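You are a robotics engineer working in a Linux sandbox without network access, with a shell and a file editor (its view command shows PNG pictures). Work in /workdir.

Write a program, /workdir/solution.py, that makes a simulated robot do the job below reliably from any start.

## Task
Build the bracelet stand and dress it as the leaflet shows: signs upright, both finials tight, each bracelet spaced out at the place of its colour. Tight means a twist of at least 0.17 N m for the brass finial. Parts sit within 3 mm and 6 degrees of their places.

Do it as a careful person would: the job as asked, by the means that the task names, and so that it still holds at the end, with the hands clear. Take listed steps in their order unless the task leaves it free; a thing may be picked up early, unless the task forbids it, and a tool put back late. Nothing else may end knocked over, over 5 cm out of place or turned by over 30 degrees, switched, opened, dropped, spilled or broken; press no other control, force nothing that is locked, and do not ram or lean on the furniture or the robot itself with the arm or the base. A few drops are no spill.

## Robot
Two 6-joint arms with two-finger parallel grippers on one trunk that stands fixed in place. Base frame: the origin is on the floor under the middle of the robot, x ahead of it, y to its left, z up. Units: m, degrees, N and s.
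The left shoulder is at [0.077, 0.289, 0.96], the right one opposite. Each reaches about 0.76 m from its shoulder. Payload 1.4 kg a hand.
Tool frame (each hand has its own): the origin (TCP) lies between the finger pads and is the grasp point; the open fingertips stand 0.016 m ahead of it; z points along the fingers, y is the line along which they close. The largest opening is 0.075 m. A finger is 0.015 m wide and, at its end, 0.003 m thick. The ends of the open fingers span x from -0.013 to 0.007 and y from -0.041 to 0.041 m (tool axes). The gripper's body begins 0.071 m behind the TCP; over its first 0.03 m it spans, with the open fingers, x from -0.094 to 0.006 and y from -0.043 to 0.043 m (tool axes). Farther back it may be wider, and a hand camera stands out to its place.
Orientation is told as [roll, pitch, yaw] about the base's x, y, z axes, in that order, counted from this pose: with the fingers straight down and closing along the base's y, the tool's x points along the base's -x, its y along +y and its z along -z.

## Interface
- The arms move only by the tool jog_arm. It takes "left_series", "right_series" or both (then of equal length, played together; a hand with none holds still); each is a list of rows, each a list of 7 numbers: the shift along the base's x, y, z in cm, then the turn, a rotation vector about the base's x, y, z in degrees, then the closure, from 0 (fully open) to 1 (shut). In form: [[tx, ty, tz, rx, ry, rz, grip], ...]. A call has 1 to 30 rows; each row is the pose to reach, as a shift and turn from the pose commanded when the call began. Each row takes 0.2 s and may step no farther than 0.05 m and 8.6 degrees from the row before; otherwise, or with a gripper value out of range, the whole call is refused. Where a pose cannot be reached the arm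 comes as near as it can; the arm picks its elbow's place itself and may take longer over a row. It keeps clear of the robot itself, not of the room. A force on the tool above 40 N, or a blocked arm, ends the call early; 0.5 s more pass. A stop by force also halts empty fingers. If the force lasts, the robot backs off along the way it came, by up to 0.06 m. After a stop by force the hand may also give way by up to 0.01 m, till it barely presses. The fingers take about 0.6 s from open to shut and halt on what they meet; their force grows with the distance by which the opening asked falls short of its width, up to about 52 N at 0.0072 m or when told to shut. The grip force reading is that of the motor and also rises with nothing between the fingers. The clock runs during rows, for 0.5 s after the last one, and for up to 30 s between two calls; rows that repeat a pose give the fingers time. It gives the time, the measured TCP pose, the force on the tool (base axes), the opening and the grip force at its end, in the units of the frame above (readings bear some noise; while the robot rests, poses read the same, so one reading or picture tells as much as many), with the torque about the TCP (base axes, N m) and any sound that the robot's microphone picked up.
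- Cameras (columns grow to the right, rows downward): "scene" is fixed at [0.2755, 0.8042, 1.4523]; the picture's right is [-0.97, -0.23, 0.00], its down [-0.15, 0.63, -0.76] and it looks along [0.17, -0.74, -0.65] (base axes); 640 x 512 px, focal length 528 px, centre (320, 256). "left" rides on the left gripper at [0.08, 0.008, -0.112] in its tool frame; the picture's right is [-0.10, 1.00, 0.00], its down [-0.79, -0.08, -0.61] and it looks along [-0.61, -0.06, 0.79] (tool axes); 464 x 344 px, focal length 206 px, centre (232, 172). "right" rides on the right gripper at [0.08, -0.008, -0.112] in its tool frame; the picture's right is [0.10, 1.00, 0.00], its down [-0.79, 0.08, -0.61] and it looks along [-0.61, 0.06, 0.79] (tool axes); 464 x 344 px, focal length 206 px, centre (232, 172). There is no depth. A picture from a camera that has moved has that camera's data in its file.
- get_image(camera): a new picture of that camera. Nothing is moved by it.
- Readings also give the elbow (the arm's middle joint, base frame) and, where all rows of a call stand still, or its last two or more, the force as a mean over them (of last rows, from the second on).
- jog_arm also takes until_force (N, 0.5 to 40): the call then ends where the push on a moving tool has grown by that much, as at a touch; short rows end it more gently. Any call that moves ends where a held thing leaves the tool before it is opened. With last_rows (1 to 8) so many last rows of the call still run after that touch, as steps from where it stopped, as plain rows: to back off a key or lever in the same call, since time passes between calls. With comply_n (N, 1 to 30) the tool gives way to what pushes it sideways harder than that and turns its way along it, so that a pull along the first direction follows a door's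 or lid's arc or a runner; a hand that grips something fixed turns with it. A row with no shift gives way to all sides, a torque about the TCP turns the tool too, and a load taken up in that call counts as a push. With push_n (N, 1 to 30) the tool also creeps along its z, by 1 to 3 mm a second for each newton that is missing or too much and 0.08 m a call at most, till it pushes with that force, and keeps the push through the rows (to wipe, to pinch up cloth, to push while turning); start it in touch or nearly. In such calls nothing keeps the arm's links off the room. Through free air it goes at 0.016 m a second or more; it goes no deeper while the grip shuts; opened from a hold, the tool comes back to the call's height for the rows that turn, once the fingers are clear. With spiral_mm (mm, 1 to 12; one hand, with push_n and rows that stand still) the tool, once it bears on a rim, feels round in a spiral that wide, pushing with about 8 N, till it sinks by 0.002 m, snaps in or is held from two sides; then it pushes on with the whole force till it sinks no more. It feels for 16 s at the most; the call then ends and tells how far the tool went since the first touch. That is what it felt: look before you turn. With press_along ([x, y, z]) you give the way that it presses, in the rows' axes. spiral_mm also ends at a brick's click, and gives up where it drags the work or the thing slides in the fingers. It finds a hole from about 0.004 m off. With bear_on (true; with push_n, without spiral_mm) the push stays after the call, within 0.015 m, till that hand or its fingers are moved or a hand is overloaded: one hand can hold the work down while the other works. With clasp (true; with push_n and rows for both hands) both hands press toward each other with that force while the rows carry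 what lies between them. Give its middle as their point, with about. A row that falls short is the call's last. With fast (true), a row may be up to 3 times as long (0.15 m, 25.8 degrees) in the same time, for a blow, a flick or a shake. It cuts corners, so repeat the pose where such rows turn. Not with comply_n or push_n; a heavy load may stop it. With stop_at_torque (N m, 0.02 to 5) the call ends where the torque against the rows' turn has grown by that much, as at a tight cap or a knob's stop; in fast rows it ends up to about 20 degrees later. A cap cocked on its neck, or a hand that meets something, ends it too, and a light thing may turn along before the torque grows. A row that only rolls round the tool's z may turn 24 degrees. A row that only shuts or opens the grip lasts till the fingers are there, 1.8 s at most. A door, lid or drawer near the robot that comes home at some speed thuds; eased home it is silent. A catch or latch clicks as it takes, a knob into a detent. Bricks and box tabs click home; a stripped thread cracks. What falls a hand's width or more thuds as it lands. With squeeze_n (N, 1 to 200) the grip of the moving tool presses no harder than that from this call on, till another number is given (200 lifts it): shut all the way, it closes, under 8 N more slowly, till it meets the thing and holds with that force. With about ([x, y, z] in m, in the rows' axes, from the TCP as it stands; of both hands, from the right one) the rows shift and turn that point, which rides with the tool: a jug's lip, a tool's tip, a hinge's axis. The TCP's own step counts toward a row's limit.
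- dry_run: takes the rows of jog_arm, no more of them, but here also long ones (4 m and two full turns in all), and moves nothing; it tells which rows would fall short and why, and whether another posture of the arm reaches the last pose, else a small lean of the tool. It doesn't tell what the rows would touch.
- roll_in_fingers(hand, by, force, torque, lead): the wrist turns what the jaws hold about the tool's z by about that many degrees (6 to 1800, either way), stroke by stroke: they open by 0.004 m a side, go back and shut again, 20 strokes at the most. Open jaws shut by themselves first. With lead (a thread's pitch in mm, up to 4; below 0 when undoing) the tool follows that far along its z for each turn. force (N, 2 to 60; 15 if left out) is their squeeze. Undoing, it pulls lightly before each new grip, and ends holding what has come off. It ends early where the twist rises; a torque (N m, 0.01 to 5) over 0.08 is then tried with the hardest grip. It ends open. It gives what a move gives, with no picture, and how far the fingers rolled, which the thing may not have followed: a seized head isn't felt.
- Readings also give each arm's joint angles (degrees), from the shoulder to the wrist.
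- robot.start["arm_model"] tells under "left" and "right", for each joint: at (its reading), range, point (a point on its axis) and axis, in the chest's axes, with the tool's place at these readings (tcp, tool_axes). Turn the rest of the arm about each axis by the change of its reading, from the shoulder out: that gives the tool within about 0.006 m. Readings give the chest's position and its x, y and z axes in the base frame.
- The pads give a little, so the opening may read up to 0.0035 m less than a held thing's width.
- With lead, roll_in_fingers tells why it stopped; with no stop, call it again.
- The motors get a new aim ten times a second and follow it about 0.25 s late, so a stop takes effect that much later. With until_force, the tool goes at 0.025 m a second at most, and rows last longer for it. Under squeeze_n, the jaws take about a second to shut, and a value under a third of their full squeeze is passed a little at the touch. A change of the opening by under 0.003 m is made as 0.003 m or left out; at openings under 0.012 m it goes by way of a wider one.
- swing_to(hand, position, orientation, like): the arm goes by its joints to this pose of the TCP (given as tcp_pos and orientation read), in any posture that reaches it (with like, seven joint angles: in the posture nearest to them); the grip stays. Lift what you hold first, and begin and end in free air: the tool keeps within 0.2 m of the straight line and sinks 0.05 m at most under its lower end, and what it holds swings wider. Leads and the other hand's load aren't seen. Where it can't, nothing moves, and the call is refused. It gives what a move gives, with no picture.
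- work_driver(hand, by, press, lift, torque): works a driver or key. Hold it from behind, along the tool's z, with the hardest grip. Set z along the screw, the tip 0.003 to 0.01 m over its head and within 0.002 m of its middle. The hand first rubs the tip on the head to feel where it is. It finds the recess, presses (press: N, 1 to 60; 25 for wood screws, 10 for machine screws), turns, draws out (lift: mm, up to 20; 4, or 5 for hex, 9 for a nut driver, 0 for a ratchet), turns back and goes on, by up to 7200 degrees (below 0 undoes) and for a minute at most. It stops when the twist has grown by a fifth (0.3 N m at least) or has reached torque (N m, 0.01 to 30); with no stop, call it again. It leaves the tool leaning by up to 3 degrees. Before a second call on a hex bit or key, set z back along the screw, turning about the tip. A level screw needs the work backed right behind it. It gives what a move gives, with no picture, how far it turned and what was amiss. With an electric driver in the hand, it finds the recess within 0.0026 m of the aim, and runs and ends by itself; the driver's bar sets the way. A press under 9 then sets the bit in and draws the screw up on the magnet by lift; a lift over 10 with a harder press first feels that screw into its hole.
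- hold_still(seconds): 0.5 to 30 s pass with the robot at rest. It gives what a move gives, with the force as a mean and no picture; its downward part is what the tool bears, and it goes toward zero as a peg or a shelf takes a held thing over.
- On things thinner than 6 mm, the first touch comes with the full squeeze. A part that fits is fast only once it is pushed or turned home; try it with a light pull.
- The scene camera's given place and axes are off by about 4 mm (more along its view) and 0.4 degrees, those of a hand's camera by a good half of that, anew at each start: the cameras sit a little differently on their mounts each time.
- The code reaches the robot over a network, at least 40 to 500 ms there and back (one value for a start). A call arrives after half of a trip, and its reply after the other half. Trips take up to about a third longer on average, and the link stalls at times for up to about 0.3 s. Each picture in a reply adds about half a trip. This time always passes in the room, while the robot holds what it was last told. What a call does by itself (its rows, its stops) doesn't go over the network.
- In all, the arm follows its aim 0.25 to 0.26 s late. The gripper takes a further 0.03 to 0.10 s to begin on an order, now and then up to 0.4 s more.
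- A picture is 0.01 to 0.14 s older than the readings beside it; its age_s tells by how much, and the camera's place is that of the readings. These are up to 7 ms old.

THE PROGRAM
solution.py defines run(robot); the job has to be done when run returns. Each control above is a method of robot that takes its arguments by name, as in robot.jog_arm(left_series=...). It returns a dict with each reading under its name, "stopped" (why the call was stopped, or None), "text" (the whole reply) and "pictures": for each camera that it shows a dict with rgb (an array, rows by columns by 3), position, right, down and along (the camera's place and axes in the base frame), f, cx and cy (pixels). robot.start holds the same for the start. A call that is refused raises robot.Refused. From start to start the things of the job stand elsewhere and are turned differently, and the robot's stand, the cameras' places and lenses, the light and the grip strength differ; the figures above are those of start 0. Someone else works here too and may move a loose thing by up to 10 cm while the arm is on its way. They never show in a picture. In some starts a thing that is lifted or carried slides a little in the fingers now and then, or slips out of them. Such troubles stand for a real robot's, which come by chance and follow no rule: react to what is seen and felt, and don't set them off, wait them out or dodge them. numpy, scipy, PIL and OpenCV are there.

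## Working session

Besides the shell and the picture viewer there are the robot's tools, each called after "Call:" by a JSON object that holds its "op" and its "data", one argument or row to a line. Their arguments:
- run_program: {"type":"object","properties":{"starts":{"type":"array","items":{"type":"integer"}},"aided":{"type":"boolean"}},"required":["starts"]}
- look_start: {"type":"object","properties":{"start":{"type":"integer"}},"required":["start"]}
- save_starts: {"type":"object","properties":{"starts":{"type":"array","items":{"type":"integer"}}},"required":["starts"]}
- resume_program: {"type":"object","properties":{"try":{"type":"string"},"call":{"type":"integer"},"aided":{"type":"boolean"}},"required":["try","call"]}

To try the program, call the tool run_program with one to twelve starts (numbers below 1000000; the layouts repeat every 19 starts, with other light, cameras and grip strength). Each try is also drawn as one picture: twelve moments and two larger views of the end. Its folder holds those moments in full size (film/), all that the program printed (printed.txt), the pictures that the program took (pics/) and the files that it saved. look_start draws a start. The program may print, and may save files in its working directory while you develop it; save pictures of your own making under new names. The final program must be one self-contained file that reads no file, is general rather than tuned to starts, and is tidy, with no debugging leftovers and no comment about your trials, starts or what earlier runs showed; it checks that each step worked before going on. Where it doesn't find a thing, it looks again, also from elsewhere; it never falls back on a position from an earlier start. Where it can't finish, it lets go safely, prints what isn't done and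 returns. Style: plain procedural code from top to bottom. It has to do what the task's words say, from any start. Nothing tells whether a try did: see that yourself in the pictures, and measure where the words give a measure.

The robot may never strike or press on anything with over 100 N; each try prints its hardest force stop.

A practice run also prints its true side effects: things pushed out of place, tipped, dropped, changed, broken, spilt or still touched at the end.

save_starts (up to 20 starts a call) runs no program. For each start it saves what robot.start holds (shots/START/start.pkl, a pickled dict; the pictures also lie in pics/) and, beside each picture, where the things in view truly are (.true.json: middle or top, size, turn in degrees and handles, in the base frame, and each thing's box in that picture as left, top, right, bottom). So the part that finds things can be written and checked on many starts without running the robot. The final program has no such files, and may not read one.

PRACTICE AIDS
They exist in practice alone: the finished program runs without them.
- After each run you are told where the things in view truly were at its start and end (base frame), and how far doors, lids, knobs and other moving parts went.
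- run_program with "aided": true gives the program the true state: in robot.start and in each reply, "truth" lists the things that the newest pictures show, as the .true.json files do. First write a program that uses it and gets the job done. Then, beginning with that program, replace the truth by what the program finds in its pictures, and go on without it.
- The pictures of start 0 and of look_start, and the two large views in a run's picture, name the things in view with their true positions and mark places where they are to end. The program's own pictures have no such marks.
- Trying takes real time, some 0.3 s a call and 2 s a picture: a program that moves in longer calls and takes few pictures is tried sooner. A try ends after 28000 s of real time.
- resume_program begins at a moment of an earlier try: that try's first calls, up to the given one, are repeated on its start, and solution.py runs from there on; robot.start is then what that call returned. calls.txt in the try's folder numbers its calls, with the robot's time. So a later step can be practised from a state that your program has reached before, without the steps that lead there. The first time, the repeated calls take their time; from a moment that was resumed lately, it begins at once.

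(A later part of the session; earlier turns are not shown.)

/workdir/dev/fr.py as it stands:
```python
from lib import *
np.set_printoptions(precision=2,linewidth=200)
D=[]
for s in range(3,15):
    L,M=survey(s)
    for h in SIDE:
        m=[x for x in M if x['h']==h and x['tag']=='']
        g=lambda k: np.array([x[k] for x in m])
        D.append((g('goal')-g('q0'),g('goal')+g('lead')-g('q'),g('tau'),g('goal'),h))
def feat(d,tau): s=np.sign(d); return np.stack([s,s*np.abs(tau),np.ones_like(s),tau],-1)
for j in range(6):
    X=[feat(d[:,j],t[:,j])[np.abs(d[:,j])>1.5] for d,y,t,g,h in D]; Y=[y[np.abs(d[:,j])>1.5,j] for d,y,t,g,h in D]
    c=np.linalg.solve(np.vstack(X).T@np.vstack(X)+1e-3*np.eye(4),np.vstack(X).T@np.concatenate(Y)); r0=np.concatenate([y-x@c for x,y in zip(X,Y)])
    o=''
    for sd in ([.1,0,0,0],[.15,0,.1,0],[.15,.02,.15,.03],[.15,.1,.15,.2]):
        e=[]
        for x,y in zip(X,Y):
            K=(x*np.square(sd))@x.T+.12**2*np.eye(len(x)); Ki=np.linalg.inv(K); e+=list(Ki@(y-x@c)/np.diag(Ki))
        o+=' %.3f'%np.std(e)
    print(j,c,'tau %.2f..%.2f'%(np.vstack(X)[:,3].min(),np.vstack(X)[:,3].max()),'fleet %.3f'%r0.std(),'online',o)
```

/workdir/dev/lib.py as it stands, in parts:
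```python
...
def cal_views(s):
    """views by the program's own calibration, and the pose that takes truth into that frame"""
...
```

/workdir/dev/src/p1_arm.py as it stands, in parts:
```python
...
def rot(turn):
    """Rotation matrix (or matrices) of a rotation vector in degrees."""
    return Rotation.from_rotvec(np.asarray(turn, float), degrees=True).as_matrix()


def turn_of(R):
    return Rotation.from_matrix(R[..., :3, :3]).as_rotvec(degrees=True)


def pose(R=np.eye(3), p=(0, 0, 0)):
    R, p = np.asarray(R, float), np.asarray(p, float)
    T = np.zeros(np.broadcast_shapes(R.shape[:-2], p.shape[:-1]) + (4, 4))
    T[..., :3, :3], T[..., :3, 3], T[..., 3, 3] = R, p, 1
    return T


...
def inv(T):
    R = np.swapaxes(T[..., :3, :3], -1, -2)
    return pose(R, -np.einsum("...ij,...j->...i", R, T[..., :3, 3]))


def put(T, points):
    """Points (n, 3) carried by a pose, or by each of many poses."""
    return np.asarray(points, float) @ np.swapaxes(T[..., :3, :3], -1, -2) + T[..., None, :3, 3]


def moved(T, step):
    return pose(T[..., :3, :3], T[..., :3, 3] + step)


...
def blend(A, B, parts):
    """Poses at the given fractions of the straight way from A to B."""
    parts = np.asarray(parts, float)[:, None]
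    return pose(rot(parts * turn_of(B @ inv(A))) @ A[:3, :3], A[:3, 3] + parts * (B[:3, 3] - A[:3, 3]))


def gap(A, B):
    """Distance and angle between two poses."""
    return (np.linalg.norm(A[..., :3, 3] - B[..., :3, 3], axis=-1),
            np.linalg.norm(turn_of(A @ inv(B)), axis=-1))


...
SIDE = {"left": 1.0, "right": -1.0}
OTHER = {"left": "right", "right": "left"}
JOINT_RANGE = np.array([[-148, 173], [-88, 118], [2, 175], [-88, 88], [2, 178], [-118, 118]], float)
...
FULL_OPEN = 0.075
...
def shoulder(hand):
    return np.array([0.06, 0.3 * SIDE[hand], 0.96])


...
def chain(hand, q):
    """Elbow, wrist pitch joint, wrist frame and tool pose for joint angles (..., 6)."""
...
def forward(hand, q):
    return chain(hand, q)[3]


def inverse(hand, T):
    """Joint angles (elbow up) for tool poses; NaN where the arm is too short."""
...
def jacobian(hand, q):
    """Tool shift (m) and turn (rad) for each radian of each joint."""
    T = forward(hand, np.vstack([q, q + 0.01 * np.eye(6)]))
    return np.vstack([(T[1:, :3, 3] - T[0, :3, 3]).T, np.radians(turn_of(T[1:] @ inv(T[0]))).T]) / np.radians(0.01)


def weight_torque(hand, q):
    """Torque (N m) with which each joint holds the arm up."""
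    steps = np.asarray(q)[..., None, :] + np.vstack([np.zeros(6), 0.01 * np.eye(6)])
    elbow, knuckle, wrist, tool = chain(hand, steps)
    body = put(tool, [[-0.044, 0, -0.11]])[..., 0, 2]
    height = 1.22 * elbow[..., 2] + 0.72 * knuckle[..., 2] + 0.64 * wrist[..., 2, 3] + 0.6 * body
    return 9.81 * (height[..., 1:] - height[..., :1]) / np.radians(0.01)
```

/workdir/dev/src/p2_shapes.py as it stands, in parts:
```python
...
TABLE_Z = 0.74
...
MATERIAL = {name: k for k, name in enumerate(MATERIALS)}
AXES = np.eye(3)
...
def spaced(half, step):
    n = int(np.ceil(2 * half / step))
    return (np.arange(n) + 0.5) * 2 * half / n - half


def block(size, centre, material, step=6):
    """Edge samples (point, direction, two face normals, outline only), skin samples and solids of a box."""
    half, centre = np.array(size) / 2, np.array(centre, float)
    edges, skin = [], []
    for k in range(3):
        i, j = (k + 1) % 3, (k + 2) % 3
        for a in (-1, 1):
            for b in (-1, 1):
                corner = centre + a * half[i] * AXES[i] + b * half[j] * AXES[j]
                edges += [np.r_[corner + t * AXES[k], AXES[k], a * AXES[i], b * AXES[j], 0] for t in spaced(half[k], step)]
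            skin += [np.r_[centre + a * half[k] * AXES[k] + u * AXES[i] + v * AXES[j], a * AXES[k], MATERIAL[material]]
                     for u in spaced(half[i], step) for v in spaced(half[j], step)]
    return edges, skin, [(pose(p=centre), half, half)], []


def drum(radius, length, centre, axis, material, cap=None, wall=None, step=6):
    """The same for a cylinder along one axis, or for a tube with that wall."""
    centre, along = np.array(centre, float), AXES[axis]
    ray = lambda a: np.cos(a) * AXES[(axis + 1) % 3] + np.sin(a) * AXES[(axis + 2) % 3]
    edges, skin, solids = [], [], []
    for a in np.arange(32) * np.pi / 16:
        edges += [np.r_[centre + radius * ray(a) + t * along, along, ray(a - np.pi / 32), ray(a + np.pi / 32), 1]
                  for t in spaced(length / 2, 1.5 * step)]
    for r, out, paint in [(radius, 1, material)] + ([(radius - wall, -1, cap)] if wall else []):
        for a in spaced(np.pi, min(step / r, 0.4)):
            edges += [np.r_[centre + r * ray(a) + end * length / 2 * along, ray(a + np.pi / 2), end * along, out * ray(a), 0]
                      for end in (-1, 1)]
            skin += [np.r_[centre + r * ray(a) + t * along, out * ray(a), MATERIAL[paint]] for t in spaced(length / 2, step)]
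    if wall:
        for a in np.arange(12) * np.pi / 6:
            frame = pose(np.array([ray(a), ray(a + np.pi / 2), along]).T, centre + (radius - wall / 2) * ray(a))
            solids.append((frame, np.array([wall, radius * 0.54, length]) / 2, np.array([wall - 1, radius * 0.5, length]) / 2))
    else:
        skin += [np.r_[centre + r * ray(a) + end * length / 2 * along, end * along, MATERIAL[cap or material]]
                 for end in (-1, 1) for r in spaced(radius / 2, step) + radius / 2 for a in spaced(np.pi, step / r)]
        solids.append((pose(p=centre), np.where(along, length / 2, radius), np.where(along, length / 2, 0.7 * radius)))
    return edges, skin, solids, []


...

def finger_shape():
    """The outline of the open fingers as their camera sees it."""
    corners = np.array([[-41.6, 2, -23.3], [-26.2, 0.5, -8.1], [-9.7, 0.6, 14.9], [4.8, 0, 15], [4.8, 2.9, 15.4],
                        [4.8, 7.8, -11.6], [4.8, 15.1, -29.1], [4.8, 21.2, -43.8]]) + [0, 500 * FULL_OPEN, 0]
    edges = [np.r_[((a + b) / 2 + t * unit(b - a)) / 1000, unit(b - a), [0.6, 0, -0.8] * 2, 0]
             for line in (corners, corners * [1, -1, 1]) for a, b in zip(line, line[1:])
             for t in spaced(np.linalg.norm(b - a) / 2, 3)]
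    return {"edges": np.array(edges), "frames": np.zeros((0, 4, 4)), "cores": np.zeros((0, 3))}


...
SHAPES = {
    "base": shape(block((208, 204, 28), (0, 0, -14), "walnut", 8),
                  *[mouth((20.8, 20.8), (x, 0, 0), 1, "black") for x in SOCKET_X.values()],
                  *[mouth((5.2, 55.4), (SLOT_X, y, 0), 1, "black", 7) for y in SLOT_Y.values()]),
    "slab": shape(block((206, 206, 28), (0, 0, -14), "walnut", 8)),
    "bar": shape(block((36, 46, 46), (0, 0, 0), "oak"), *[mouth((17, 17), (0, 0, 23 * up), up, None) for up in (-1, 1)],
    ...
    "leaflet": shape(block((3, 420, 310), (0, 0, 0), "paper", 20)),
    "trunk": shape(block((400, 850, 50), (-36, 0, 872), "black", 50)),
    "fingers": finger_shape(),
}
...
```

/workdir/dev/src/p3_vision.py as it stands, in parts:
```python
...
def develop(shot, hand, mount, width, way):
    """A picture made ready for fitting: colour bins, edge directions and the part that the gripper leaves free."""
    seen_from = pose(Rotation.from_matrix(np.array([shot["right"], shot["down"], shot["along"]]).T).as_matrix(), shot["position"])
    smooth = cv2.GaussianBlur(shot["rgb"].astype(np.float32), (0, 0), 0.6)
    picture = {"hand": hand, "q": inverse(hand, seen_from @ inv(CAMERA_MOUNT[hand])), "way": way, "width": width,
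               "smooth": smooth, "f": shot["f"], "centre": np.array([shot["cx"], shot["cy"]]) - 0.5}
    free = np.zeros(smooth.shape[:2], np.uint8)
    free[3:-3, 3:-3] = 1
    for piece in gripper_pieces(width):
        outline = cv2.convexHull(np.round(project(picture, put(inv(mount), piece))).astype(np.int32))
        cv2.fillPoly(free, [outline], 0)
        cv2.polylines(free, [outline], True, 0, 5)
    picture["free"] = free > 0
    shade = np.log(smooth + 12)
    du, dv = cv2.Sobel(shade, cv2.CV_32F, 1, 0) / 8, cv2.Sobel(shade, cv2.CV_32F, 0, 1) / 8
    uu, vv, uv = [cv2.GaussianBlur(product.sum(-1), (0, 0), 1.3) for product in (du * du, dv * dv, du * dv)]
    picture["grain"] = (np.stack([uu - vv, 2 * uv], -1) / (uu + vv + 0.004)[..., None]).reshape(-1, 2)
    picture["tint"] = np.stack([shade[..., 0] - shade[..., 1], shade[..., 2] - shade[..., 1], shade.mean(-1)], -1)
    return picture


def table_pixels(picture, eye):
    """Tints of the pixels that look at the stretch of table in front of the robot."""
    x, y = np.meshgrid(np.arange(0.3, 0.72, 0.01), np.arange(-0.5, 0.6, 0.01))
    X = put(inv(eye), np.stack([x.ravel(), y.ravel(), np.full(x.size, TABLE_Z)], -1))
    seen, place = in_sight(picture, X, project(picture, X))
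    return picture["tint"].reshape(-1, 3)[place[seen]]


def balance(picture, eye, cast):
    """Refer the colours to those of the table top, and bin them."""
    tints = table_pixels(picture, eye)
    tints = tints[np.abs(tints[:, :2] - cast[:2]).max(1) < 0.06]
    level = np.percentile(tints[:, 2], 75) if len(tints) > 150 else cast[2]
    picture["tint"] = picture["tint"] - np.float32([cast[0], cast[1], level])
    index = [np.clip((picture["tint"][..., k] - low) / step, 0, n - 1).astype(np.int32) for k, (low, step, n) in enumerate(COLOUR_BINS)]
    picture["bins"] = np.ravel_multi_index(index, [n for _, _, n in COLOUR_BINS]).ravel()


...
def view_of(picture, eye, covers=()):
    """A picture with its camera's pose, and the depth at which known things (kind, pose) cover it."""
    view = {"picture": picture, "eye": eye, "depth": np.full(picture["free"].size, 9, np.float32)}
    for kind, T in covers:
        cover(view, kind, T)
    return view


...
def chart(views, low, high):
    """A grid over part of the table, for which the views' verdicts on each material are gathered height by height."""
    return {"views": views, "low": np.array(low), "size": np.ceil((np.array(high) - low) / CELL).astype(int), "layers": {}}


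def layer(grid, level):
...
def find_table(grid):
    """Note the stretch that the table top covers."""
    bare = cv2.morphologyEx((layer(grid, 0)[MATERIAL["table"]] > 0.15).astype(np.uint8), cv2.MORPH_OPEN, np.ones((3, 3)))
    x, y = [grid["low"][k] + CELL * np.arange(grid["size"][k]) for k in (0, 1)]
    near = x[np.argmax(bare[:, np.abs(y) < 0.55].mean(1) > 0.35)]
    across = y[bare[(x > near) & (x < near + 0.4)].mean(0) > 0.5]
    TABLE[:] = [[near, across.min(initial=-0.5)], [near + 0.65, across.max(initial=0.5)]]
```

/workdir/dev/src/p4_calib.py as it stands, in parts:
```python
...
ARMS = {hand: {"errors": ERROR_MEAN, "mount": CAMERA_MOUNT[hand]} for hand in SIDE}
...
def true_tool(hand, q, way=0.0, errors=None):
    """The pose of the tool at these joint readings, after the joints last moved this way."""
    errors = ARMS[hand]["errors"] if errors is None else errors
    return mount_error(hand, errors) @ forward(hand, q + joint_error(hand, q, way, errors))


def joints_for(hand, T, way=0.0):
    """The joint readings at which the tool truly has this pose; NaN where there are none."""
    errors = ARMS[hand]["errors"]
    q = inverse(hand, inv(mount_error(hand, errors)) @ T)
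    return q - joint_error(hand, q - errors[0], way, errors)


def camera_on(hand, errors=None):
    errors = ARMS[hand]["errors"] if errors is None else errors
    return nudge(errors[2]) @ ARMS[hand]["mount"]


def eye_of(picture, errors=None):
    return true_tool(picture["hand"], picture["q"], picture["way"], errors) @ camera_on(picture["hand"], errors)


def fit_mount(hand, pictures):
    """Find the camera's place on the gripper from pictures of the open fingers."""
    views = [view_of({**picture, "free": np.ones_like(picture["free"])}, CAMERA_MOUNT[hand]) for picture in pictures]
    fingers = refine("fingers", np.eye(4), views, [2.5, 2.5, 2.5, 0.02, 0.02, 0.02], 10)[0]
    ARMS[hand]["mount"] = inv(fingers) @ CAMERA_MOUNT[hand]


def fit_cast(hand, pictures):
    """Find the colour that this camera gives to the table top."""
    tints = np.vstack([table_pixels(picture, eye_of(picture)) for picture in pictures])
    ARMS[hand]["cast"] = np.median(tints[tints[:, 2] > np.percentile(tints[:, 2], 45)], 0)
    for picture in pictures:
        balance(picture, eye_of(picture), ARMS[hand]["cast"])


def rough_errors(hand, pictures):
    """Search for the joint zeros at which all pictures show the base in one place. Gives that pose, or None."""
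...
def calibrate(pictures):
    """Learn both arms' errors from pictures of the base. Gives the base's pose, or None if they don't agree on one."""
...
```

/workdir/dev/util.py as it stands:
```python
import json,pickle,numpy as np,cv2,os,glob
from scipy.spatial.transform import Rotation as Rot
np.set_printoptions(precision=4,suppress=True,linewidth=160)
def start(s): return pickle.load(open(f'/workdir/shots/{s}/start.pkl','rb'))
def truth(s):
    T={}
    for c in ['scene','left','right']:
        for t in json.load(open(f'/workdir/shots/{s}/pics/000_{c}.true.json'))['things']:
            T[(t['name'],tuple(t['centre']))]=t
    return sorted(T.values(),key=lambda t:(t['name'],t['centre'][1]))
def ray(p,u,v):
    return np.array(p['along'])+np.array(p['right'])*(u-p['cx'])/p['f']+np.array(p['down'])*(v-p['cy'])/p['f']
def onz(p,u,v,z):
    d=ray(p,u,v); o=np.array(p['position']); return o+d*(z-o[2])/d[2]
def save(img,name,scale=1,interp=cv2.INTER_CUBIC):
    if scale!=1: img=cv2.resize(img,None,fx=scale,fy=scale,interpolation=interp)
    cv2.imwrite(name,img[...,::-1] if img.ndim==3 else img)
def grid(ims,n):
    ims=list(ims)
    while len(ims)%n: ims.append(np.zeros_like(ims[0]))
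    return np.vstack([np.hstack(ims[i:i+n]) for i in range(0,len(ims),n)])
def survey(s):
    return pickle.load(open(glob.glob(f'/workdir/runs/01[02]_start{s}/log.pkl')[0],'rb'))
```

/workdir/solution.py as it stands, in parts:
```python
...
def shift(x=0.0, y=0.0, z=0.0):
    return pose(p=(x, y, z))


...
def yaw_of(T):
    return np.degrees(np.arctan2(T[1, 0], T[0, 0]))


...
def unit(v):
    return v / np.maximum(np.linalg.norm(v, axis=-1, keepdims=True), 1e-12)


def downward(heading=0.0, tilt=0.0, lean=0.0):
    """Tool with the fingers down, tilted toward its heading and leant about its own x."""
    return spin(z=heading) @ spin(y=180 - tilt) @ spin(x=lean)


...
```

```bash
cd /workdir/dev && python - <<'E'
p='src/p2_shapes.py'; s=open(p).read()
s=s.replace('''    """Edge samples (point, direction, two face normals, outline only), skin samples and solids of a box."""''','''    """A box as edge samples (point, direction, two face normals, outline only), skin samples, solid and opaque cores."""''')
s=s.replace('''    return edges, skin, [(pose(p=centre), half, half)], []''','''    return {"edges": edges, "skin": skin, "solids": [(pose(p=centre), half, -1)], "cores": [(pose(p=centre), half)]}''')
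a=s.index('    if wall:\n        for a in np.arange(12)'); b=s.index('def finger_shape')
s=s[:a]+'''    frame = lambda a, r: pose(np.array([ray(a), ray(a + np.pi / 2), along]).T, centre + r * ray(a))
    if wall:
        solid = (frame(0, 0), np.array([wall, wall, length]) / 2, radius - wall / 2)
        cores = [(frame(a, solid[2]), np.array([wall - 1, radius / 2, length]) / 2) for a in np.arange(12) * np.pi / 6]
    else:
        skin += [np.r_[centre + r * ray(a) + end * length / 2 * along, end * along, MATERIAL[cap or material]]
                 for end in (-1, 1) for r in spaced(radius / 2, step) + radius / 2 for a in spaced(np.pi, step / r)]
        solid = (frame(0, 0), np.array([radius, radius, length / 2]), 0)
        cores = [(frame(a, 0), solid[1] * [0.69, 0.69, 1]) for a in (0, np.pi / 4)]
    return {"edges": edges, "skin": skin, "solids": [solid], "cores": cores}


def mouth(size, centre, up, material, step=4):
    """The rim of a rectangular hole in a level face, and what is seen in it."""
    half, centre, normal = np.array(size) / 2, np.array(centre, float), up * AXES[2]
    edges = [np.r_[centre + a * half[1 - k] * AXES[1 - k] + t * AXES[k], AXES[k], normal, normal, 0]
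             for k in (0, 1) for a in (-1, 1) for t in spaced(half[k], step)]
    skin = [np.r_[centre + [u, v, 0], normal, MATERIAL[material]]
            for u in spaced(half[0], step) for v in spaced(half[1], step)] if material else []
    return {"edges": edges, "skin": skin, "solids": [], "cores": [], "holes": [(pose(p=centre), np.r_[half, 1], -1)]}


def distance_to(solids, points):
    """Signed distance from points to the nearest solid: a box, or a cylinder or tube with that middle radius."""
    frames, halves, middles = solids
    local = put(inv(frames), points)
    across = np.abs(np.hypot(local[..., :1], local[..., 1:2]) - middles[:, None, None]) * [1, 0]
    over = np.abs(np.where(middles[:, None, None] < 0, local, np.concatenate([across, local[..., 2:]], -1))) - halves[:, None]
    return (np.linalg.norm(np.maximum(over, 0), axis=-1) + np.minimum(over.max(-1), 0)).min(0)


def stacked(rows):
    """Rows of a pose and sizes in mm as one array for each column, in m."""
    frames, *sizes = map(np.array, zip(*rows))
    return pose(frames[:, :3, :3], frames[:, :3, 3] / 1000), *[size / 1000 for size in sizes]


def shape(*pieces):
    """Join pieces; skin that lies in a hole or against another piece is dropped."""
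    order, skin = np.random.default_rng(0).permutation, []
    for piece in pieces:
        others = [solid for other in pieces if other is not piece for solid in other["solids"] + other.get("holes", [])]
        skin += [row for row in piece["skin"] if not others or distance_to(stacked(others), [row[:3] / 1000])[0] > 0.0001]
    edges, skin = order([row for piece in pieces for row in piece["edges"]]), order(skin)
    edges[:, :3] /= 1000
    skin[:, :3] /= 1000
    frames, cores = stacked([core for piece in pieces for core in piece["cores"]])
    return {"edges": edges, "skin": skin, "frames": frames, "cores": cores - 0.0003,
            "solids": stacked([solid for piece in pieces for solid in piece["solids"]]),
            "radius": np.linalg.norm(edges[:, :3], axis=1).max()}


'''+s[b:]
s=s.replace("edges, skin, solids = [], [], []","edges, skin = [], []")
s=s.replace('''        skin += [row for row in piece["skin"] if not others or distance_to(stacked(others), [row[:3] / 1000])[0] > 0.0001]
''','''        own = np.reshape(piece["skin"], (-1, 7))
        skin += list(own[distance_to(stacked(others), own[:, :3] / 1000) > 0.0001] if others else own)
''')
s=s.replace('''shape(block((400, 850, 50), (-36, 0, 872), "black", 50)),''','''shape(block((400, 850, 60), (-36, 0, 870), "black", 50), block((120, 120, 900), (-100, 0, 1200), "black", 90)),''')
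open(p,'w').write(s)
E
cat > src/p5_room.py <<'E'


# ---------------------------------------------------------------- room to move

THINGS = {"trunk": {"kind": "trunk", "pose": np.eye(4), "state": "fixed"}}
# A finger row by row: tool z, the x where it begins, and its thickness (mm).
FINGER = [(16, -9, 3), (8, -14, 4.5), (0, -19, 6), (-10, -26, 8), (-20, -37, 11), (-30, -49, 15), (-40, -69, 19), (-48, -92, 22)]
FINGER_POINTS = np.array([[x, y, z, 0] for z, low, thick in FINGER for x in np.linspace(low, 6, 3 - low // 40) for y in (0, thick)]) / 1000
BODY_BALLS = np.array([[x, y, -86, 15] for x in (-79, -56, -32, -9) for y in (-28, 0, 28)]
                      + [[x, y, z, 0] for x in (-94, 6) for y in (-43, -21, 0, 21, 43) for z in (-71, -101)]
                      + [[-44, 0, z, 34] for z in (-115, -140, -166)] + [[x, 0, -122, 10] for x in (10, 30, 50)]) / 1000


def arm_balls(hand, q, width):
    """Centres (..., n, 3) and radii of balls that cover an arm from the elbow to the fingertips."""
    elbow, knuckle, wrist, tool = chain(hand, q + ARMS[hand]["errors"][0])
    finger = FINGER_POINTS + [0, width / 2, 0, 0]
    own = np.vstack([finger, finger * [1, -1, 1, 1], BODY_BALLS, [0.085, 0.008 * SIDE[hand], -0.119, 0.02]])
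    forearm = np.stack([elbow + part * (knuckle - elbow) for part in (0, 0.25, 0.5, 0.75, 1)], -2)
    centres = np.concatenate([put(true_tool(hand, q), own[:, :3]), put(wrist, [[-0.045, 0, 0], [0, 0, -0.037]]), forearm], -2)
    return centres, np.r_[own[:, 3], 0.04, 0.04, 0.06, 0.06, 0.055, 0.05, 0.05]


def room_round(points, radii, skip=(), close=()):
    """The least distance from each set of points (..., n, 3) to the table and the things, up to 0.04 m.
    The things named as close are meant to be come near, so their distance counts for more."""
    flat, radii = points.reshape(-1, 3), np.broadcast_to(radii, points.shape[:-1]).ravel()
    room = np.full(len(flat), 0.04)
    if "table" not in skip:
        room = np.minimum(room, (flat[:, 2] - radii - TABLE_Z) * (8 if "table" in close else 1))
    for name, thing in THINGS.items():
        if name not in skip and thing["state"] != "held":
            frames, halves, middles = SHAPES[thing["kind"]]["solids"]
            near = np.linalg.norm(flat - thing["pose"][:3, 3], axis=1) - radii < SHAPES[thing["kind"]]["radius"] + 0.04
            if near.any():
                apart = distance_to((thing["pose"] @ frames, halves, middles), flat[near]) - radii[near]
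                room[near] = np.minimum(room[near], apart * (8 if name in close else 1))
    return room.reshape(points.shape[:-1]).min(-1)


def arm_room(hand, q, width, skip=(), close=()):
    """The same for an arm, which also has to keep off both shoulders and the other arm."""
    centres, radii = arm_balls(hand, q, width)
    others, sizes = arm_balls(OTHER[hand], ARMS[OTHER[hand]]["q"], FULL_OPEN)
    others, sizes = np.vstack([others[-20::2], shoulder(OTHER[hand])]), np.r_[sizes[-20::2] + 0.02, 0.09]
    apart = np.linalg.norm(centres[..., ::-3, None, :] - others, axis=-1) - radii[::-3, None] - sizes
    own = np.linalg.norm(centres[..., :-5, :] - shoulder(hand), axis=-1) - radii[:-5] - 0.075
    return np.minimum(room_round(centres, radii, skip, close), np.minimum(apart.min((-1, -2)), own.min(-1)))


def thing_room(kind, poses, skip=(), close=()):
    """The same for a thing at these poses."""
    form = SHAPES[kind]
    return room_round(put(poses, np.vstack([form["edges"][:90, :3], form["skin"][:40, :3]])), 0.0, skip, close)


def load_room(hand, q):
    """The room round an arm as it now grips, with what it holds."""
    arm = ARMS[hand]
    room = arm_room(hand, q, max(arm["width"], FULL_OPEN * (1 - arm["grip"])))
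    return np.minimum(room, thing_room(THINGS[arm["held"]]["kind"], true_tool(hand, q) @ arm["hold"])) if arm["held"] else room


def strain(q):
    """How awkward a posture is; infinite if it is out of range."""
    margin = np.minimum(q - JOINT_RANGE[:, 0], JOINT_RANGE[:, 1] - q) - [0, 0, 20, 0, 10, 0]
    cost = (np.maximum(1 - margin / 20, 0) ** 2).sum(-1) + (((q - [0, 30, 80, 40, 90, 0]) / [150, 150, 150, 200, 120, 250]) ** 2).sum(-1)
    return np.where((margin > 2.5).all(-1), cost, np.inf)


def is_free(hand, a, b, ends):
    """Whether the straight way between two postures has room, of which less is asked near the route's ends."""
    q = np.linspace(a, b, int(np.abs(b - a).max() / 1.5) + 2)
    asked = np.min([room - 0.003 + 0.002 * np.abs(q - end).max(1) for end, room in ends], 0)
    return all((load_room(hand, q[k::4]) > np.minimum(asked[k::4], 0.025)).all() for k in range(min(4, len(q))))


def route(hand, start, goal):
    """Postures by which the arm gets from one posture to another without touching anything."""
    ends = [(q, load_room(hand, q)) for q in (start, goal)]
    if is_free(hand, start, goal, ends):
        return [goal]
    random = np.random.default_rng(3)
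    parts = np.clip(random.uniform(-0.4, 1.4, (600, 1)), 0, 1)
    tools = true_tool(hand, start + parts * (goal - start))
    steps = (random.normal(size=(600, 6)) * [50, 50, 60, 12, 12, 15] + [-20, 0, 80, 0, 0, 0]) * random.uniform(0.1, 1.6, (600, 1))
    nodes = joints_for(hand, pose(rot(steps[:, 3:]) @ tools[:, :3, :3], tools[:, :3, 3] + steps[:, :3] / 1000))
    nodes = nodes[np.isfinite(strain(nodes))]
    nodes = np.vstack([start, goal, nodes[load_room(hand, nodes) > 0.03][:150]])
    lengths = np.linalg.norm((nodes[:, None] - nodes) * [1, 1, 1, 0.6, 0.6, 0.3], axis=-1) + 8
    lengths[0, 1], tried = np.inf, set()
    for _ in range(600):
        before = dijkstra(lengths, indices=1, directed=False, return_predecessors=True)[1]
        if before[0] < 0:
            break
        way = [0]
        while way[-1] != 1:
            way.append(before[way[-1]])
        for i, j in zip(way, way[1:]):
            if (i, j) not in tried and not is_free(hand, nodes[i], nodes[j], ends):
                lengths[i, j] = lengths[j, i] = np.inf
                break
            tried.add((i, j))
        else:
            return list(nodes[way[1:]])
    raise RuntimeError("no free way for the " + hand + " arm")
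E
sed -i 's/    lengths\[0, 1\], tried = np.inf, set()/    tried = set()/' src/p5_room.py
cat > src/p0_head.py <<'E'
import numpy as np
import cv2
from scipy.optimize import least_squares, linear_sum_assignment
from scipy.sparse.csgraph import dijkstra
from scipy.spatial.transform import Rotation
E
cat > src/p6_move.py <<'E'


# ---------------------------------------------------------------- moving the arms

STIFFNESS = np.array([80, 80, 80, 10, 10, 10.0])
TOOL_FLIP = np.diag([-1.0, 1, -1])


def note(reply):
    """Keep both arms' readings, and the way in which each joint last moved."""
    for hand, arm in ARMS.items():
        R = Rotation.from_euler("xyz", reply[hand + "_orientation"], degrees=True).as_matrix() @ TOOL_FLIP
        q = inverse(hand, pose(R, reply[hand + "_tcp_pos"]))
        step = q - arm.get("q", q)
        arm["way"] = np.where(np.abs(step) > 0.15, np.sign(step), arm.get("way", 0.0))
        arm["q"], arm["width"] = q, reply[hand + "_width"]


def tool_of(hand):
    return true_tool(hand, ARMS[hand]["q"], ARMS[hand]["way"])


def swing(robot, hand, q):
    """Send the arm to a posture near by, which also makes its aim known again."""
    T, now = forward(hand, q), ARMS[hand]["q"]
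    angles = Rotation.from_matrix(T[:3, :3] @ TOOL_FLIP).as_euler("xyz", degrees=True)
    note(robot.swing_to(hand=hand, position=T[:3, 3].tolist(), orientation=angles.tolist(), like=np.insert(now, 2, 0).tolist()))
    ARMS[hand]["aim"] = np.array(q)


def play(robot, hand, aims, **options):
    """Give the motors these aims one after another, with rows in between where a step is too long."""
    arm, rows = ARMS[hand], []
    aims = np.clip(aims, JOINT_RANGE[:, 0] + 0.3, JOINT_RANGE[:, 1] - 0.3)
    for a, b in zip(np.vstack([arm["aim"], aims]), aims):
        length, angle = gap(forward(hand, a), forward(hand, b))
        rows += list(np.linspace(a, b, int(max(length / 0.04, angle / 7, np.abs(b - a).max() / 8)) + 2)[1:])
    for part in np.array_split(rows, (len(rows) + 29) // 30):
        start, tools = forward(hand, arm["aim"]), forward(hand, part)
        series = np.c_[100 * (tools[:, :3, 3] - start[:3, 3]), turn_of(tools @ inv(start)), np.full(len(part), arm["grip"])]
        reply = robot.jog_arm(**{hand + "_series": series.tolist()}, **options)
        note(reply)
        arm["aim"] = part[-1]
        if reply["stopped"]:
            swing(robot, hand, arm["q"])
            raise RuntimeError(f"the {hand} arm was stopped: {reply['stopped']}")
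    return reply


def lead(hand, q, way):
    """How far beyond a posture the aim has to lie for joints that move this way to get there against friction."""
    torque = weight_torque(hand, q)
    band = [0.51, 0.56, 0.95, 0.66, 0.8, 0.82] + np.abs(torque) * [0, 0.1, 0, 0.39, 0, 0]
    return way * band + [0, 0.17, -0.12, 0.12, 0, 0] + torque * [0, 0.06, 0, 0.27, 1.8, 0]


def bearing(hand, q, force, point):
    """How far beyond a posture the aim has to lie for the arm to press with this force at a point in the room."""
    lever = point - true_tool(hand, q)[:3, 3]
    return np.degrees(jacobian(hand, q).T @ np.r_[force, np.cross(lever, force)] / STIFFNESS)


def follow(robot, hand, postures, extra=0.0):
    """Lead the joints through these postures, one a row, and let them rest at the last."""
    path, way, ways = np.vstack([ARMS[hand]["q"], postures]), np.zeros(6), []
    for k in range(1, len(path)):
        ahead = path[min(k + 1, len(path) - 1)] - path[k - 1]
        way = np.where(np.abs(ahead) > 0.06, np.sign(ahead), way)
        ways.append(way)
    aims = path[1:] + lead(hand, path[1:], np.array(ways)) + extra
    return play(robot, hand, np.vstack([aims, aims[-1], aims[-1], aims[-1] - lead(hand, path[-1], way) + lead(hand, path[-1], 0)]))


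def eased(length, angle, pace):
    """Fractions of a way, one a row, that start and end gently."""
    t = np.linspace(0, 1, int(max(length / pace, angle / (180 * pace))) + 4)[1:]
    return 6 * t ** 2 - 8 * t ** 3 + 3 * t ** 4


def glide(robot, hand, goal, pace=0.012):
    """Move the tool in a straight line to a pose."""
    start = tool_of(hand)
    way = np.sign(joints_for(hand, goal) - ARMS[hand]["q"])
    postures = joints_for(hand, blend(start, goal, eased(*gap(start, goal), pace)), way)
    if not np.isfinite(postures).all():
        raise RuntimeError(f"out of the {hand} arm's reach")
    follow(robot, hand, postures)


def travel(robot, hand, goal):
    """Move the arm to a posture by a free way."""
    corners = [ARMS[hand]["q"]] + route(hand, ARMS[hand]["q"], goal)
    legs = [a + eased(np.abs(b - a).max() / 180, 0, 0.022)[:, None] * (b - a) for a, b in zip(corners, corners[1:])]
    follow(robot, hand, np.vstack(legs))


def grip(robot, hand, opening, squeeze=200):
    """Set the fingers to an opening; at 0 they close on what is between them."""
    ARMS[hand]["grip"] = float(np.clip(1 - opening / FULL_OPEN, 0, 1))
    play(robot, hand, [ARMS[hand]["aim"]] * 3, squeeze_n=squeeze)


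def snap(robot, hand):
    """Take a picture with a hand's camera."""
    arm = ARMS[hand]
    picture = develop(robot.get_image(camera=hand)["pictures"][hand], hand, arm["mount"], arm["width"], arm["way"])
    if "cast" in arm:
        balance(picture, eye_of(picture), arm["cast"])
    return picture
E
python - <<'E'
import time; t=time.time()
from lib import *
print(time.time()-t)
E
```

```text
1.2838134765625
```

```bash
cd /workdir/dev && cat > src/p7_look.py <<'E'


# ---------------------------------------------------------------- looking round

# Tool poses of the left hand (mirrored for the right) from which the whole table is seen: x, y, z, heading, tilt, lean.
SURVEY = [(0.25, 0.52, 1.0, 0, 2, 0), (0.25, 0.28, 1.0, 0, 2, 0), (0.25, 0.05, 1.0, 0, 4, 0), (0.42, 0.07, 1.03, 0, 22, 0),
          (0.42, 0.32, 1.03, 0, 15, 0), (0.42, 0.55, 1.03, 0, 20, 0), (0.56, 0.42, 1.04, -15, 38, 0), (0.52, 0.2, 1.03, -75, 25, -20),
          (0.4, 0.2, 1.03, -90, 25, -10), (0.3, 0.15, 1.03, -50, 20, 0), (0.36, 0.0, 1.03, 20, 25, 20), (0.3, 0.12, 1.06, 0, 35, 0),
          (0.45, 0.3, 1.03, 70, 10, 20)]
REST_POSE = (0.17, 0.52, 1.05, 55, 10, 0)
OUTLOOKS = np.array([downward(heading, tilt, lean) for heading in range(-135, 136, 15) for tilt in range(-15, 61, 15) for lean in (-25, 0, 25)])


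def posture(hand, x, y, z, heading, tilt, lean):
    s = SIDE[hand]
    return inverse(hand, moved(downward(s * heading, tilt, s * lean), [x, s * y, z]))


def make_way(robot, hand):
    """Send the other arm to its resting place."""
    rest = posture(OTHER[hand], *REST_POSE)
    if np.abs(ARMS[OTHER[hand]]["q"] - rest).max() > 5:
        travel(robot, OTHER[hand], rest)


def covers(*without):
    return [(thing["kind"], thing["pose"]) for name, thing in THINGS.items()
            if name not in without and thing["state"] not in ("held", "guessed")]


def look_at(robot, hand, point, distance, earlier=(), without=()):
    """A view of a point from about that far, from another side than the earlier views; None if there is no such place."""
    camera = camera_on(hand)
    sight = put(camera, [[0, -0.35 * distance, 0.94 * distance]])
    tools = moved(OUTLOOKS, point - put(OUTLOOKS, sight)[:, 0])
    q, eyes = joints_for(hand, tools), (tools @ camera)[:, :3, 3]
    sides = unit(eyes - point)
    cost = strain(q) + np.abs(q - ARMS[hand]["q"]).max(1) / 120 + 2 * (sides[:, 2] - 0.85) ** 2
    for view in earlier:
        cost = cost + 3 * np.exp(-((sides - unit(view["eye"][:3, 3] - point)) ** 2).sum(1) / 0.25)
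    unseen = [name for name, thing in THINGS.items() if name in without or thing["state"] == "guessed"]
    for k in np.argsort(cost)[:min(120, np.isfinite(cost).sum())]:
        line = np.linspace(eyes[k], point + 0.05 * sides[k], 20)
        if load_room(hand, q[k]) > 0.025 and room_round(line, 0.0, unseen) > 0.008:
            make_way(robot, hand)
            travel(robot, hand, q[k])
            picture = snap(robot, hand)
            return view_of(picture, eye_of(picture), covers(*without))
    return None


def survey(robot):
    """Picture the table with both hands and learn the arms' errors. Gives the views and the base's pose."""
    THINGS["unknown"] = {"kind": "unknown", "pose": shift(z=TABLE_Z), "state": "guessed"}
    pictures = []
    for hand in SIDE:
        make_way(robot, hand)
        own = []
        grip(robot, hand, FULL_OPEN)
        for k, place in enumerate(SURVEY):
            if k in (0, 3):
                travel(robot, hand, posture(hand, *place))
                own.append(snap(robot, hand))
        fit_mount(hand, own)
        grip(robot, hand, 0.0)
        for place in SURVEY[::-1]:
            travel(robot, hand, posture(hand, *place))
            own.append(snap(robot, hand))
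        base, views = rough_errors(hand, own), []
        for _ in range(5 if base is not None else 0):
            views += filter(None, [look_at(robot, hand, base[:3, 3], 0.36, views)])
        pictures += own + [view["picture"] for view in views]
    del THINGS["unknown"]
    base = calibrate(pictures)
    if base is None:
        raise RuntimeError("the base wasn't seen clearly")
    return [view_of(picture, eye_of(picture), covers()) for picture in pictures], base
E
python - <<'E'
p='/workdir/dev/src/p2_shapes.py'; s=open(p).read()
s=s.replace('''    "fingers": finger''','''    "unknown": shape(block((700, 1400, 215), (700, 0, 107), "table", 200), block((300, 1400, 270), (870, 0, 135), "table", 200),
                     block((200, 1400, 80), (250, 0, 40), "table", 200)),
    "fingers": finger''')
open(p,'w').write(s)
p='/workdir/dev/src/p4_calib.py'; s=open(p).read()
s=s.replace('''    for picture in pictures:
        balance(picture, eye_of(picture), ARMS[hand]["cast"])
''','''    for picture in pictures:
        balance(picture, eye_of(picture), ARMS[hand]["cast"])
''')
open(p,'w').write(s)
p='/workdir/dev/src/p3_vision.py'; s=open(p).read()
s=s.replace('''    picture["tint"] = np.stack([shade''','''    picture["raw"] = np.stack([shade''').replace('''return picture["tint"].reshape(-1, 3)[place[seen]]''','''return picture["raw"].reshape(-1, 3)[place[seen]]''').replace('''picture["tint"] = picture["tint"] - np''','''picture["tint"] = picture["raw"] - np''')
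open(p,'w').write(s)
E
cat > build.sh <<'E'
#!/bin/bash
# usage: build.sh [dev main file]  -> solution.py
cd /workdir; cat dev/src/p*.py > solution.py
if [ -n "$1" ]; then cat dev/hooks.py dev/$1 >> solution.py; fi
python -m py_compile solution.py && wc -l solution.py
E
chmod +x build.sh
cat > hooks.py <<'E'

# ---- dev hooks
import pickle,time as _time,traceback
np.set_printoptions(precision=2,suppress=True,linewidth=200)
LOG={'shots':[],'calls':[],'marks':[]}; TRUTH={}
def spy(robot):
    class Spy:
        Refused=robot.Refused; start=robot.start
        def get_image(self,camera):
            r=robot.get_image(camera=camera); p=dict(r['pictures'][camera]); p['cam']=camera
            if camera in ARMS:
                a=ARMS[camera]; p.update(w=a['width'],way=np.copy(a['way']),held=a.get('held'),hold=a.get('hold'),things={n:dict(t) for n,t in THINGS.items()},arm={k:a[k] for k in('errors','mount','cast') if k in a})
            p['truth']=r.get('truth'); p['call']=len(LOG['calls']); TRUTH['now']=r.get('truth'); LOG['shots'].append(p); LOG['calls'].append(('pic',camera)); return r
        def __getattr__(self,n):
            def f(**k):
                r=getattr(robot,n)(**k); LOG['calls'].append((n,{a:b for a,b in k.items() if 'series' not in a},{a:b for a,b in r.items() if a not in('pictures','truth')})); TRUTH['reply']=r; return r
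            return f
    return Spy()
def dump():
    pickle.dump(LOG,open('log.pkl','wb'))
def begin(robot):
    for arm in ARMS.values(): arm.update(grip=0.0,held=None)
    note(robot.start)
    for hand in SIDE: swing(robot,hand,posture(hand,*SURVEY[0]))
def err(hand,T):
    D=tool_of(hand); return np.r_[(D-T)[:3,3]*1000,turn_of(D@inv(T))]
E
cat > ex6.py <<'E'
def run(robot):
    robot=spy(robot)
    try:
        begin(robot); t=_time.time()
        V,B=survey(robot); print('base',B[:3,3]*1000,yaw_of(B),_time.time()-t,len(LOG['calls']),TRUTH['reply']['time_s'])
        LOG['survey']=(B,len(V),{h:dict(ARMS[h]) for h in SIDE})
    except Exception: traceback.print_exc()
    dump()
E
./build.sh ex6.py
```

```text
1097 solution.py
```

Call:
{"op": "run_program", "data": {
  "starts": [9],
  "aided": true
}}

```text
start 9: the program ran to its end; ended at 218 s after 91 calls; force stops 0; side effects: none; picture: runs/013_start9/film.png
truly, at the start (base frame, m): weighted stand base middle [0.321, 0.006, 0.754], turned -24.0 degrees; short oak post middle [0.455, 0.2, 0.809], turned -90.0 degrees; square brass collar middle [0.538, 0.313, 0.744], turned -162.0 degrees; velvet bar middle [0.371, 0.417, 0.763], turned -109.0 degrees; tall oak post middle [0.455, 0.26, 0.852], turned -90.0 degrees; square brass collar middle [0.345, 0.211, 0.744], turned 115.0 degrees; velvet bar middle [0.54, -0.187, 0.763], turned 91.0 degrees; sign plate middle [0.46, -0.245, 0.773], turned -90.0 degrees; sign plate middle [0.5, -0.245, 0.773], turned -90.0 degrees; sign plate middle [0.42, -0.245, 0.773], turned -90.0 degrees; wide laced bracelet middle [0.295, -0.277, 0.778], turned -89.0 degrees; wide laced bracelet middle [0.207, 0.22, 0.778], turned -94.0 degrees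; wide laced bracelet middle [0.214, 0.316, 0.778], turned -94.0 degrees; wide laced bracelet middle [0.203, -0.281, 0.772], turned -21.0 degrees; wide laced bracelet middle [0.211, 0.268, 0.778], turned -94.0 degrees; wide laced bracelet middle [0.239, 0.474, 0.75], turned 7.0 degrees
truly, at the end (base frame, m): weighted stand base middle [0.321, 0.006, 0.754], turned -24.0 degrees; short oak post middle [0.455, 0.2, 0.809], turned -90.0 degrees; square brass collar middle [0.538, 0.313, 0.744], turned -162.0 degrees; velvet bar middle [0.371, 0.417, 0.763], turned -109.0 degrees; tall oak post middle [0.455, 0.26, 0.852], turned -90.0 degrees; square brass collar middle [0.345, 0.211, 0.744], turned 115.0 degrees; velvet bar middle [0.54, -0.187, 0.763], turned 91.0 degrees; sign plate middle [0.46, -0.245, 0.773], turned -90.0 degrees; sign plate middle [0.5, -0.245, 0.773], turned -90.0 degrees; sign plate middle [0.42, -0.245, 0.773], turned -90.0 degrees; wide laced bracelet middle [0.295, -0.277, 0.778], turned -89.0 degrees; wide laced bracelet middle [0.207, 0.22, 0.778], turned -94.0 degrees; wide laced bracelet middle [0.214, 0.316, 0.778], turned -94.0 degrees; wide laced bracelet middle [0.203, -0.281, 0.772], turned -21.0 degrees; wide laced bracelet middle [0.211, 0.268, 0.778], turned -94.0 degrees; wide laced bracelet middle [0.239, 0.474, 0.75], turned 7.0 degrees
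base [319.49   9.8  768.  ] 66.34990485945379 79.90027976036072 91 217.4
```

```bash
cd /workdir/dev && cat > leaf3.py <<'E'
from lib import *
ims=[]
for s in (0,9,13):
    TABLE[:]=[[.1,-.8],[1,.8]]
    V,B,F2=cal_views(s); G=chart(V,(.1,-.8),(1.1,.8)); find_table(G); print(TABLE.ravel())
    row=[]
    for lv in (0,3,14,26):
        L=layer(G,lv); im=np.stack([L[MATERIAL['paper']],L[MATERIAL['table']],L[MATERIAL['grey']]],-1); row.append((np.clip(im,0,1)*255).astype(np.uint8)[::-1,::-1])
    ims+=row
save(grid(ims,4),'/tmp/o.png')
E
python leaf3.py; grep -n "leaf" ../shots/0/pics/000_scene.true.json | head -3; cat leaf2.py | head -30
```

```text
from leaf import *
L=pickle.load(open('../runs/004_start2/log.pkl','rb'))
Hs=pickle.load(open('/tmp/Hs.pkl','rb'))
ref=cv2.warpPerspective(start(15)['pictures']['scene']['rgb'],Hs[15],(W,H),flags=cv2.INTER_CUBIC)
ref[:,:200]=cv2.warpPerspective(start(10)['pictures']['scene']['rgb'],Hs[10],(W,H),flags=cv2.INTER_CUBIC)[:,:200]
ims=[list(r['pictures'].values())[0]['rgb'] for r in L]
S=np.diag([2.,2,1]); acc=np.zeros((H*2,W*2,3)); wt=np.zeros((H*2,W*2))+1e-9
HH=[]
for im in ims:
    H1=align(im,ref); HH.append(H1)
pickle.dump(HH,open('/tmp/HH.pkl','wb'))
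for im,H1 in zip(ims,HH):
    if H1 is None: continue
    m=np.zeros(im.shape[:2],np.float32); m[2:138,2:-2]=1; m[138:220,192:285]=1
    w=cv2.warpPerspective(im,S@H1,(W*2,H*2),flags=cv2.INTER_CUBIC).astype(float)
    yy,xx=np.mgrid[:H*2,:W*2]; Hi=np.linalg.inv(S@H1)
    den=Hi[2,0]*xx+Hi[2,1]*yy+Hi[2,2]; sc=np.abs(np.linalg.det(Hi)/den**3)
    mm=cv2.warpPerspective(m,S@H1,(W*2,H*2))*sc**4*1e6
    k=mm>wt
    g=200/np.percentile(w[mm>0],85) if (mm>0).any() else 1
    acc[k]=w[k]*g; wt[k]=mm[k]
save(np.clip(255*(acc/230).clip(0)**0.8,0,255).astype(np.uint8),'/tmp/a.png')Traceback (most recent call last):
  File "/workdir/dev/leaf3.py", line 5, in <module>
    V,B,F2=cal_views(s); G=chart(V,(.1,-.8),(1.1,.8)); find_table(G); print(TABLE.ravel())
           ~~~~~~~~~^^^
  File "/workdir/dev/lib.py", line 54, in cal_views
    P=load_survey(s)
  File "/workdir/dev/lib.py", line 47, in load_survey
    L,M=survey(s); P=[]
        ~~~~~~^^^
  File "/workdir/dev/src/p7_look.py", line 57, in survey
    make_way(robot, hand)
    ~~~~~~~~^^^^^^^^^^^^^
  File "/workdir/dev/src/p7_look.py", line 22, in make_way
    if np.abs(ARMS[OTHER[hand]]["q"] - rest).max() > 5:
              ~~~~~~~~~~~~~~~~~^^^^^
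KeyError: 'q'
```

View /tmp/o.png

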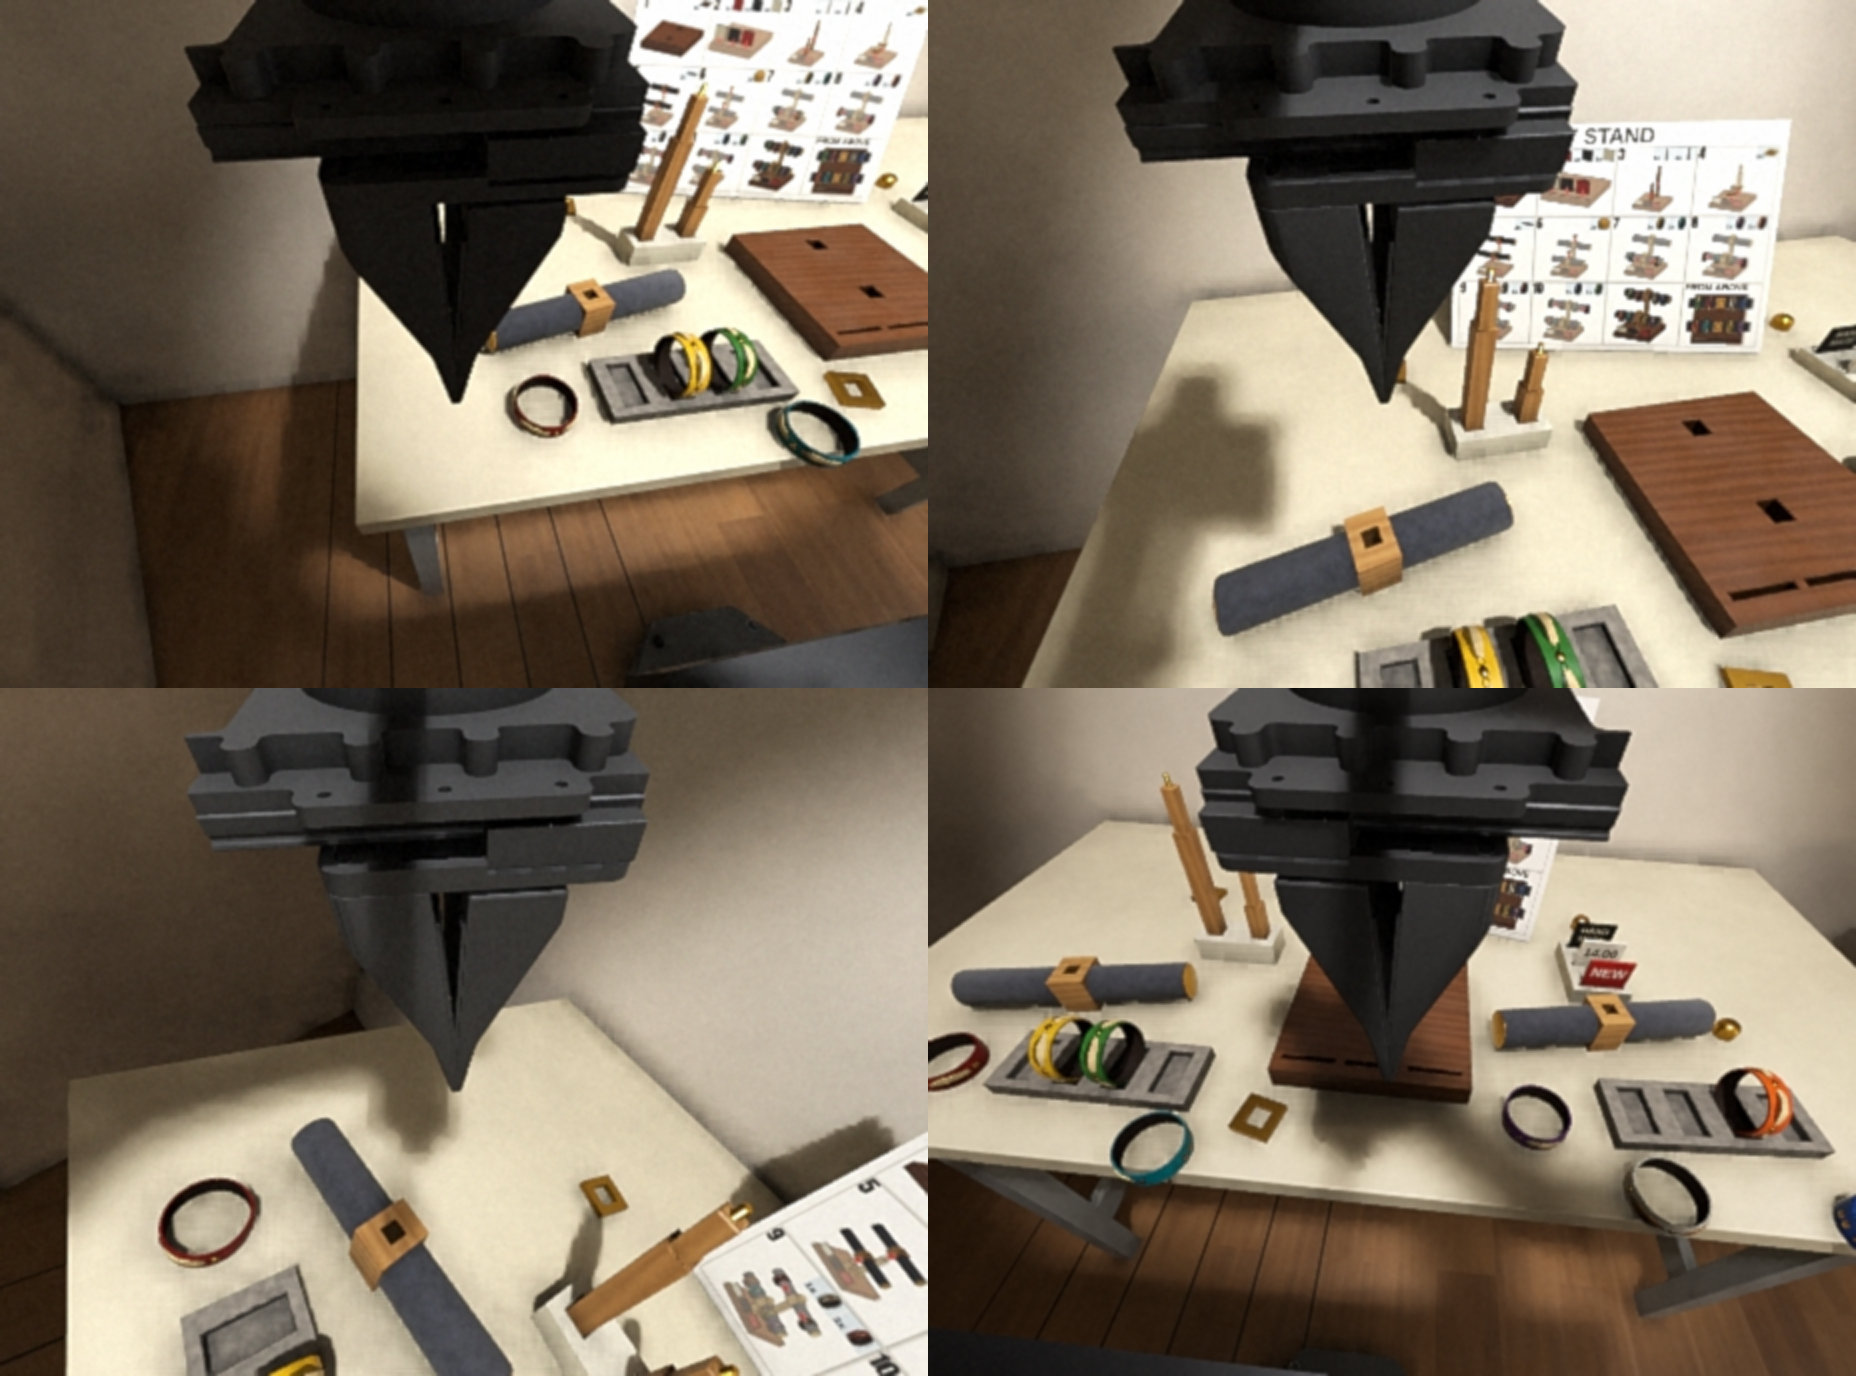

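```bash
cd /workdir/dev && sed -i 's/def survey(s)/def survey_log(s)/' util.py && sed -i 's/=survey(s)/=survey_log(s)/' lib.py fr.py && rm -f /tmp/o.png && python leaf3.py
```

```text
[ 0.288 -0.696  0.938  0.596]
[ 0.252 -0.644  0.902  0.656]
[ 0.24  -0.548  0.89   0.688]
```

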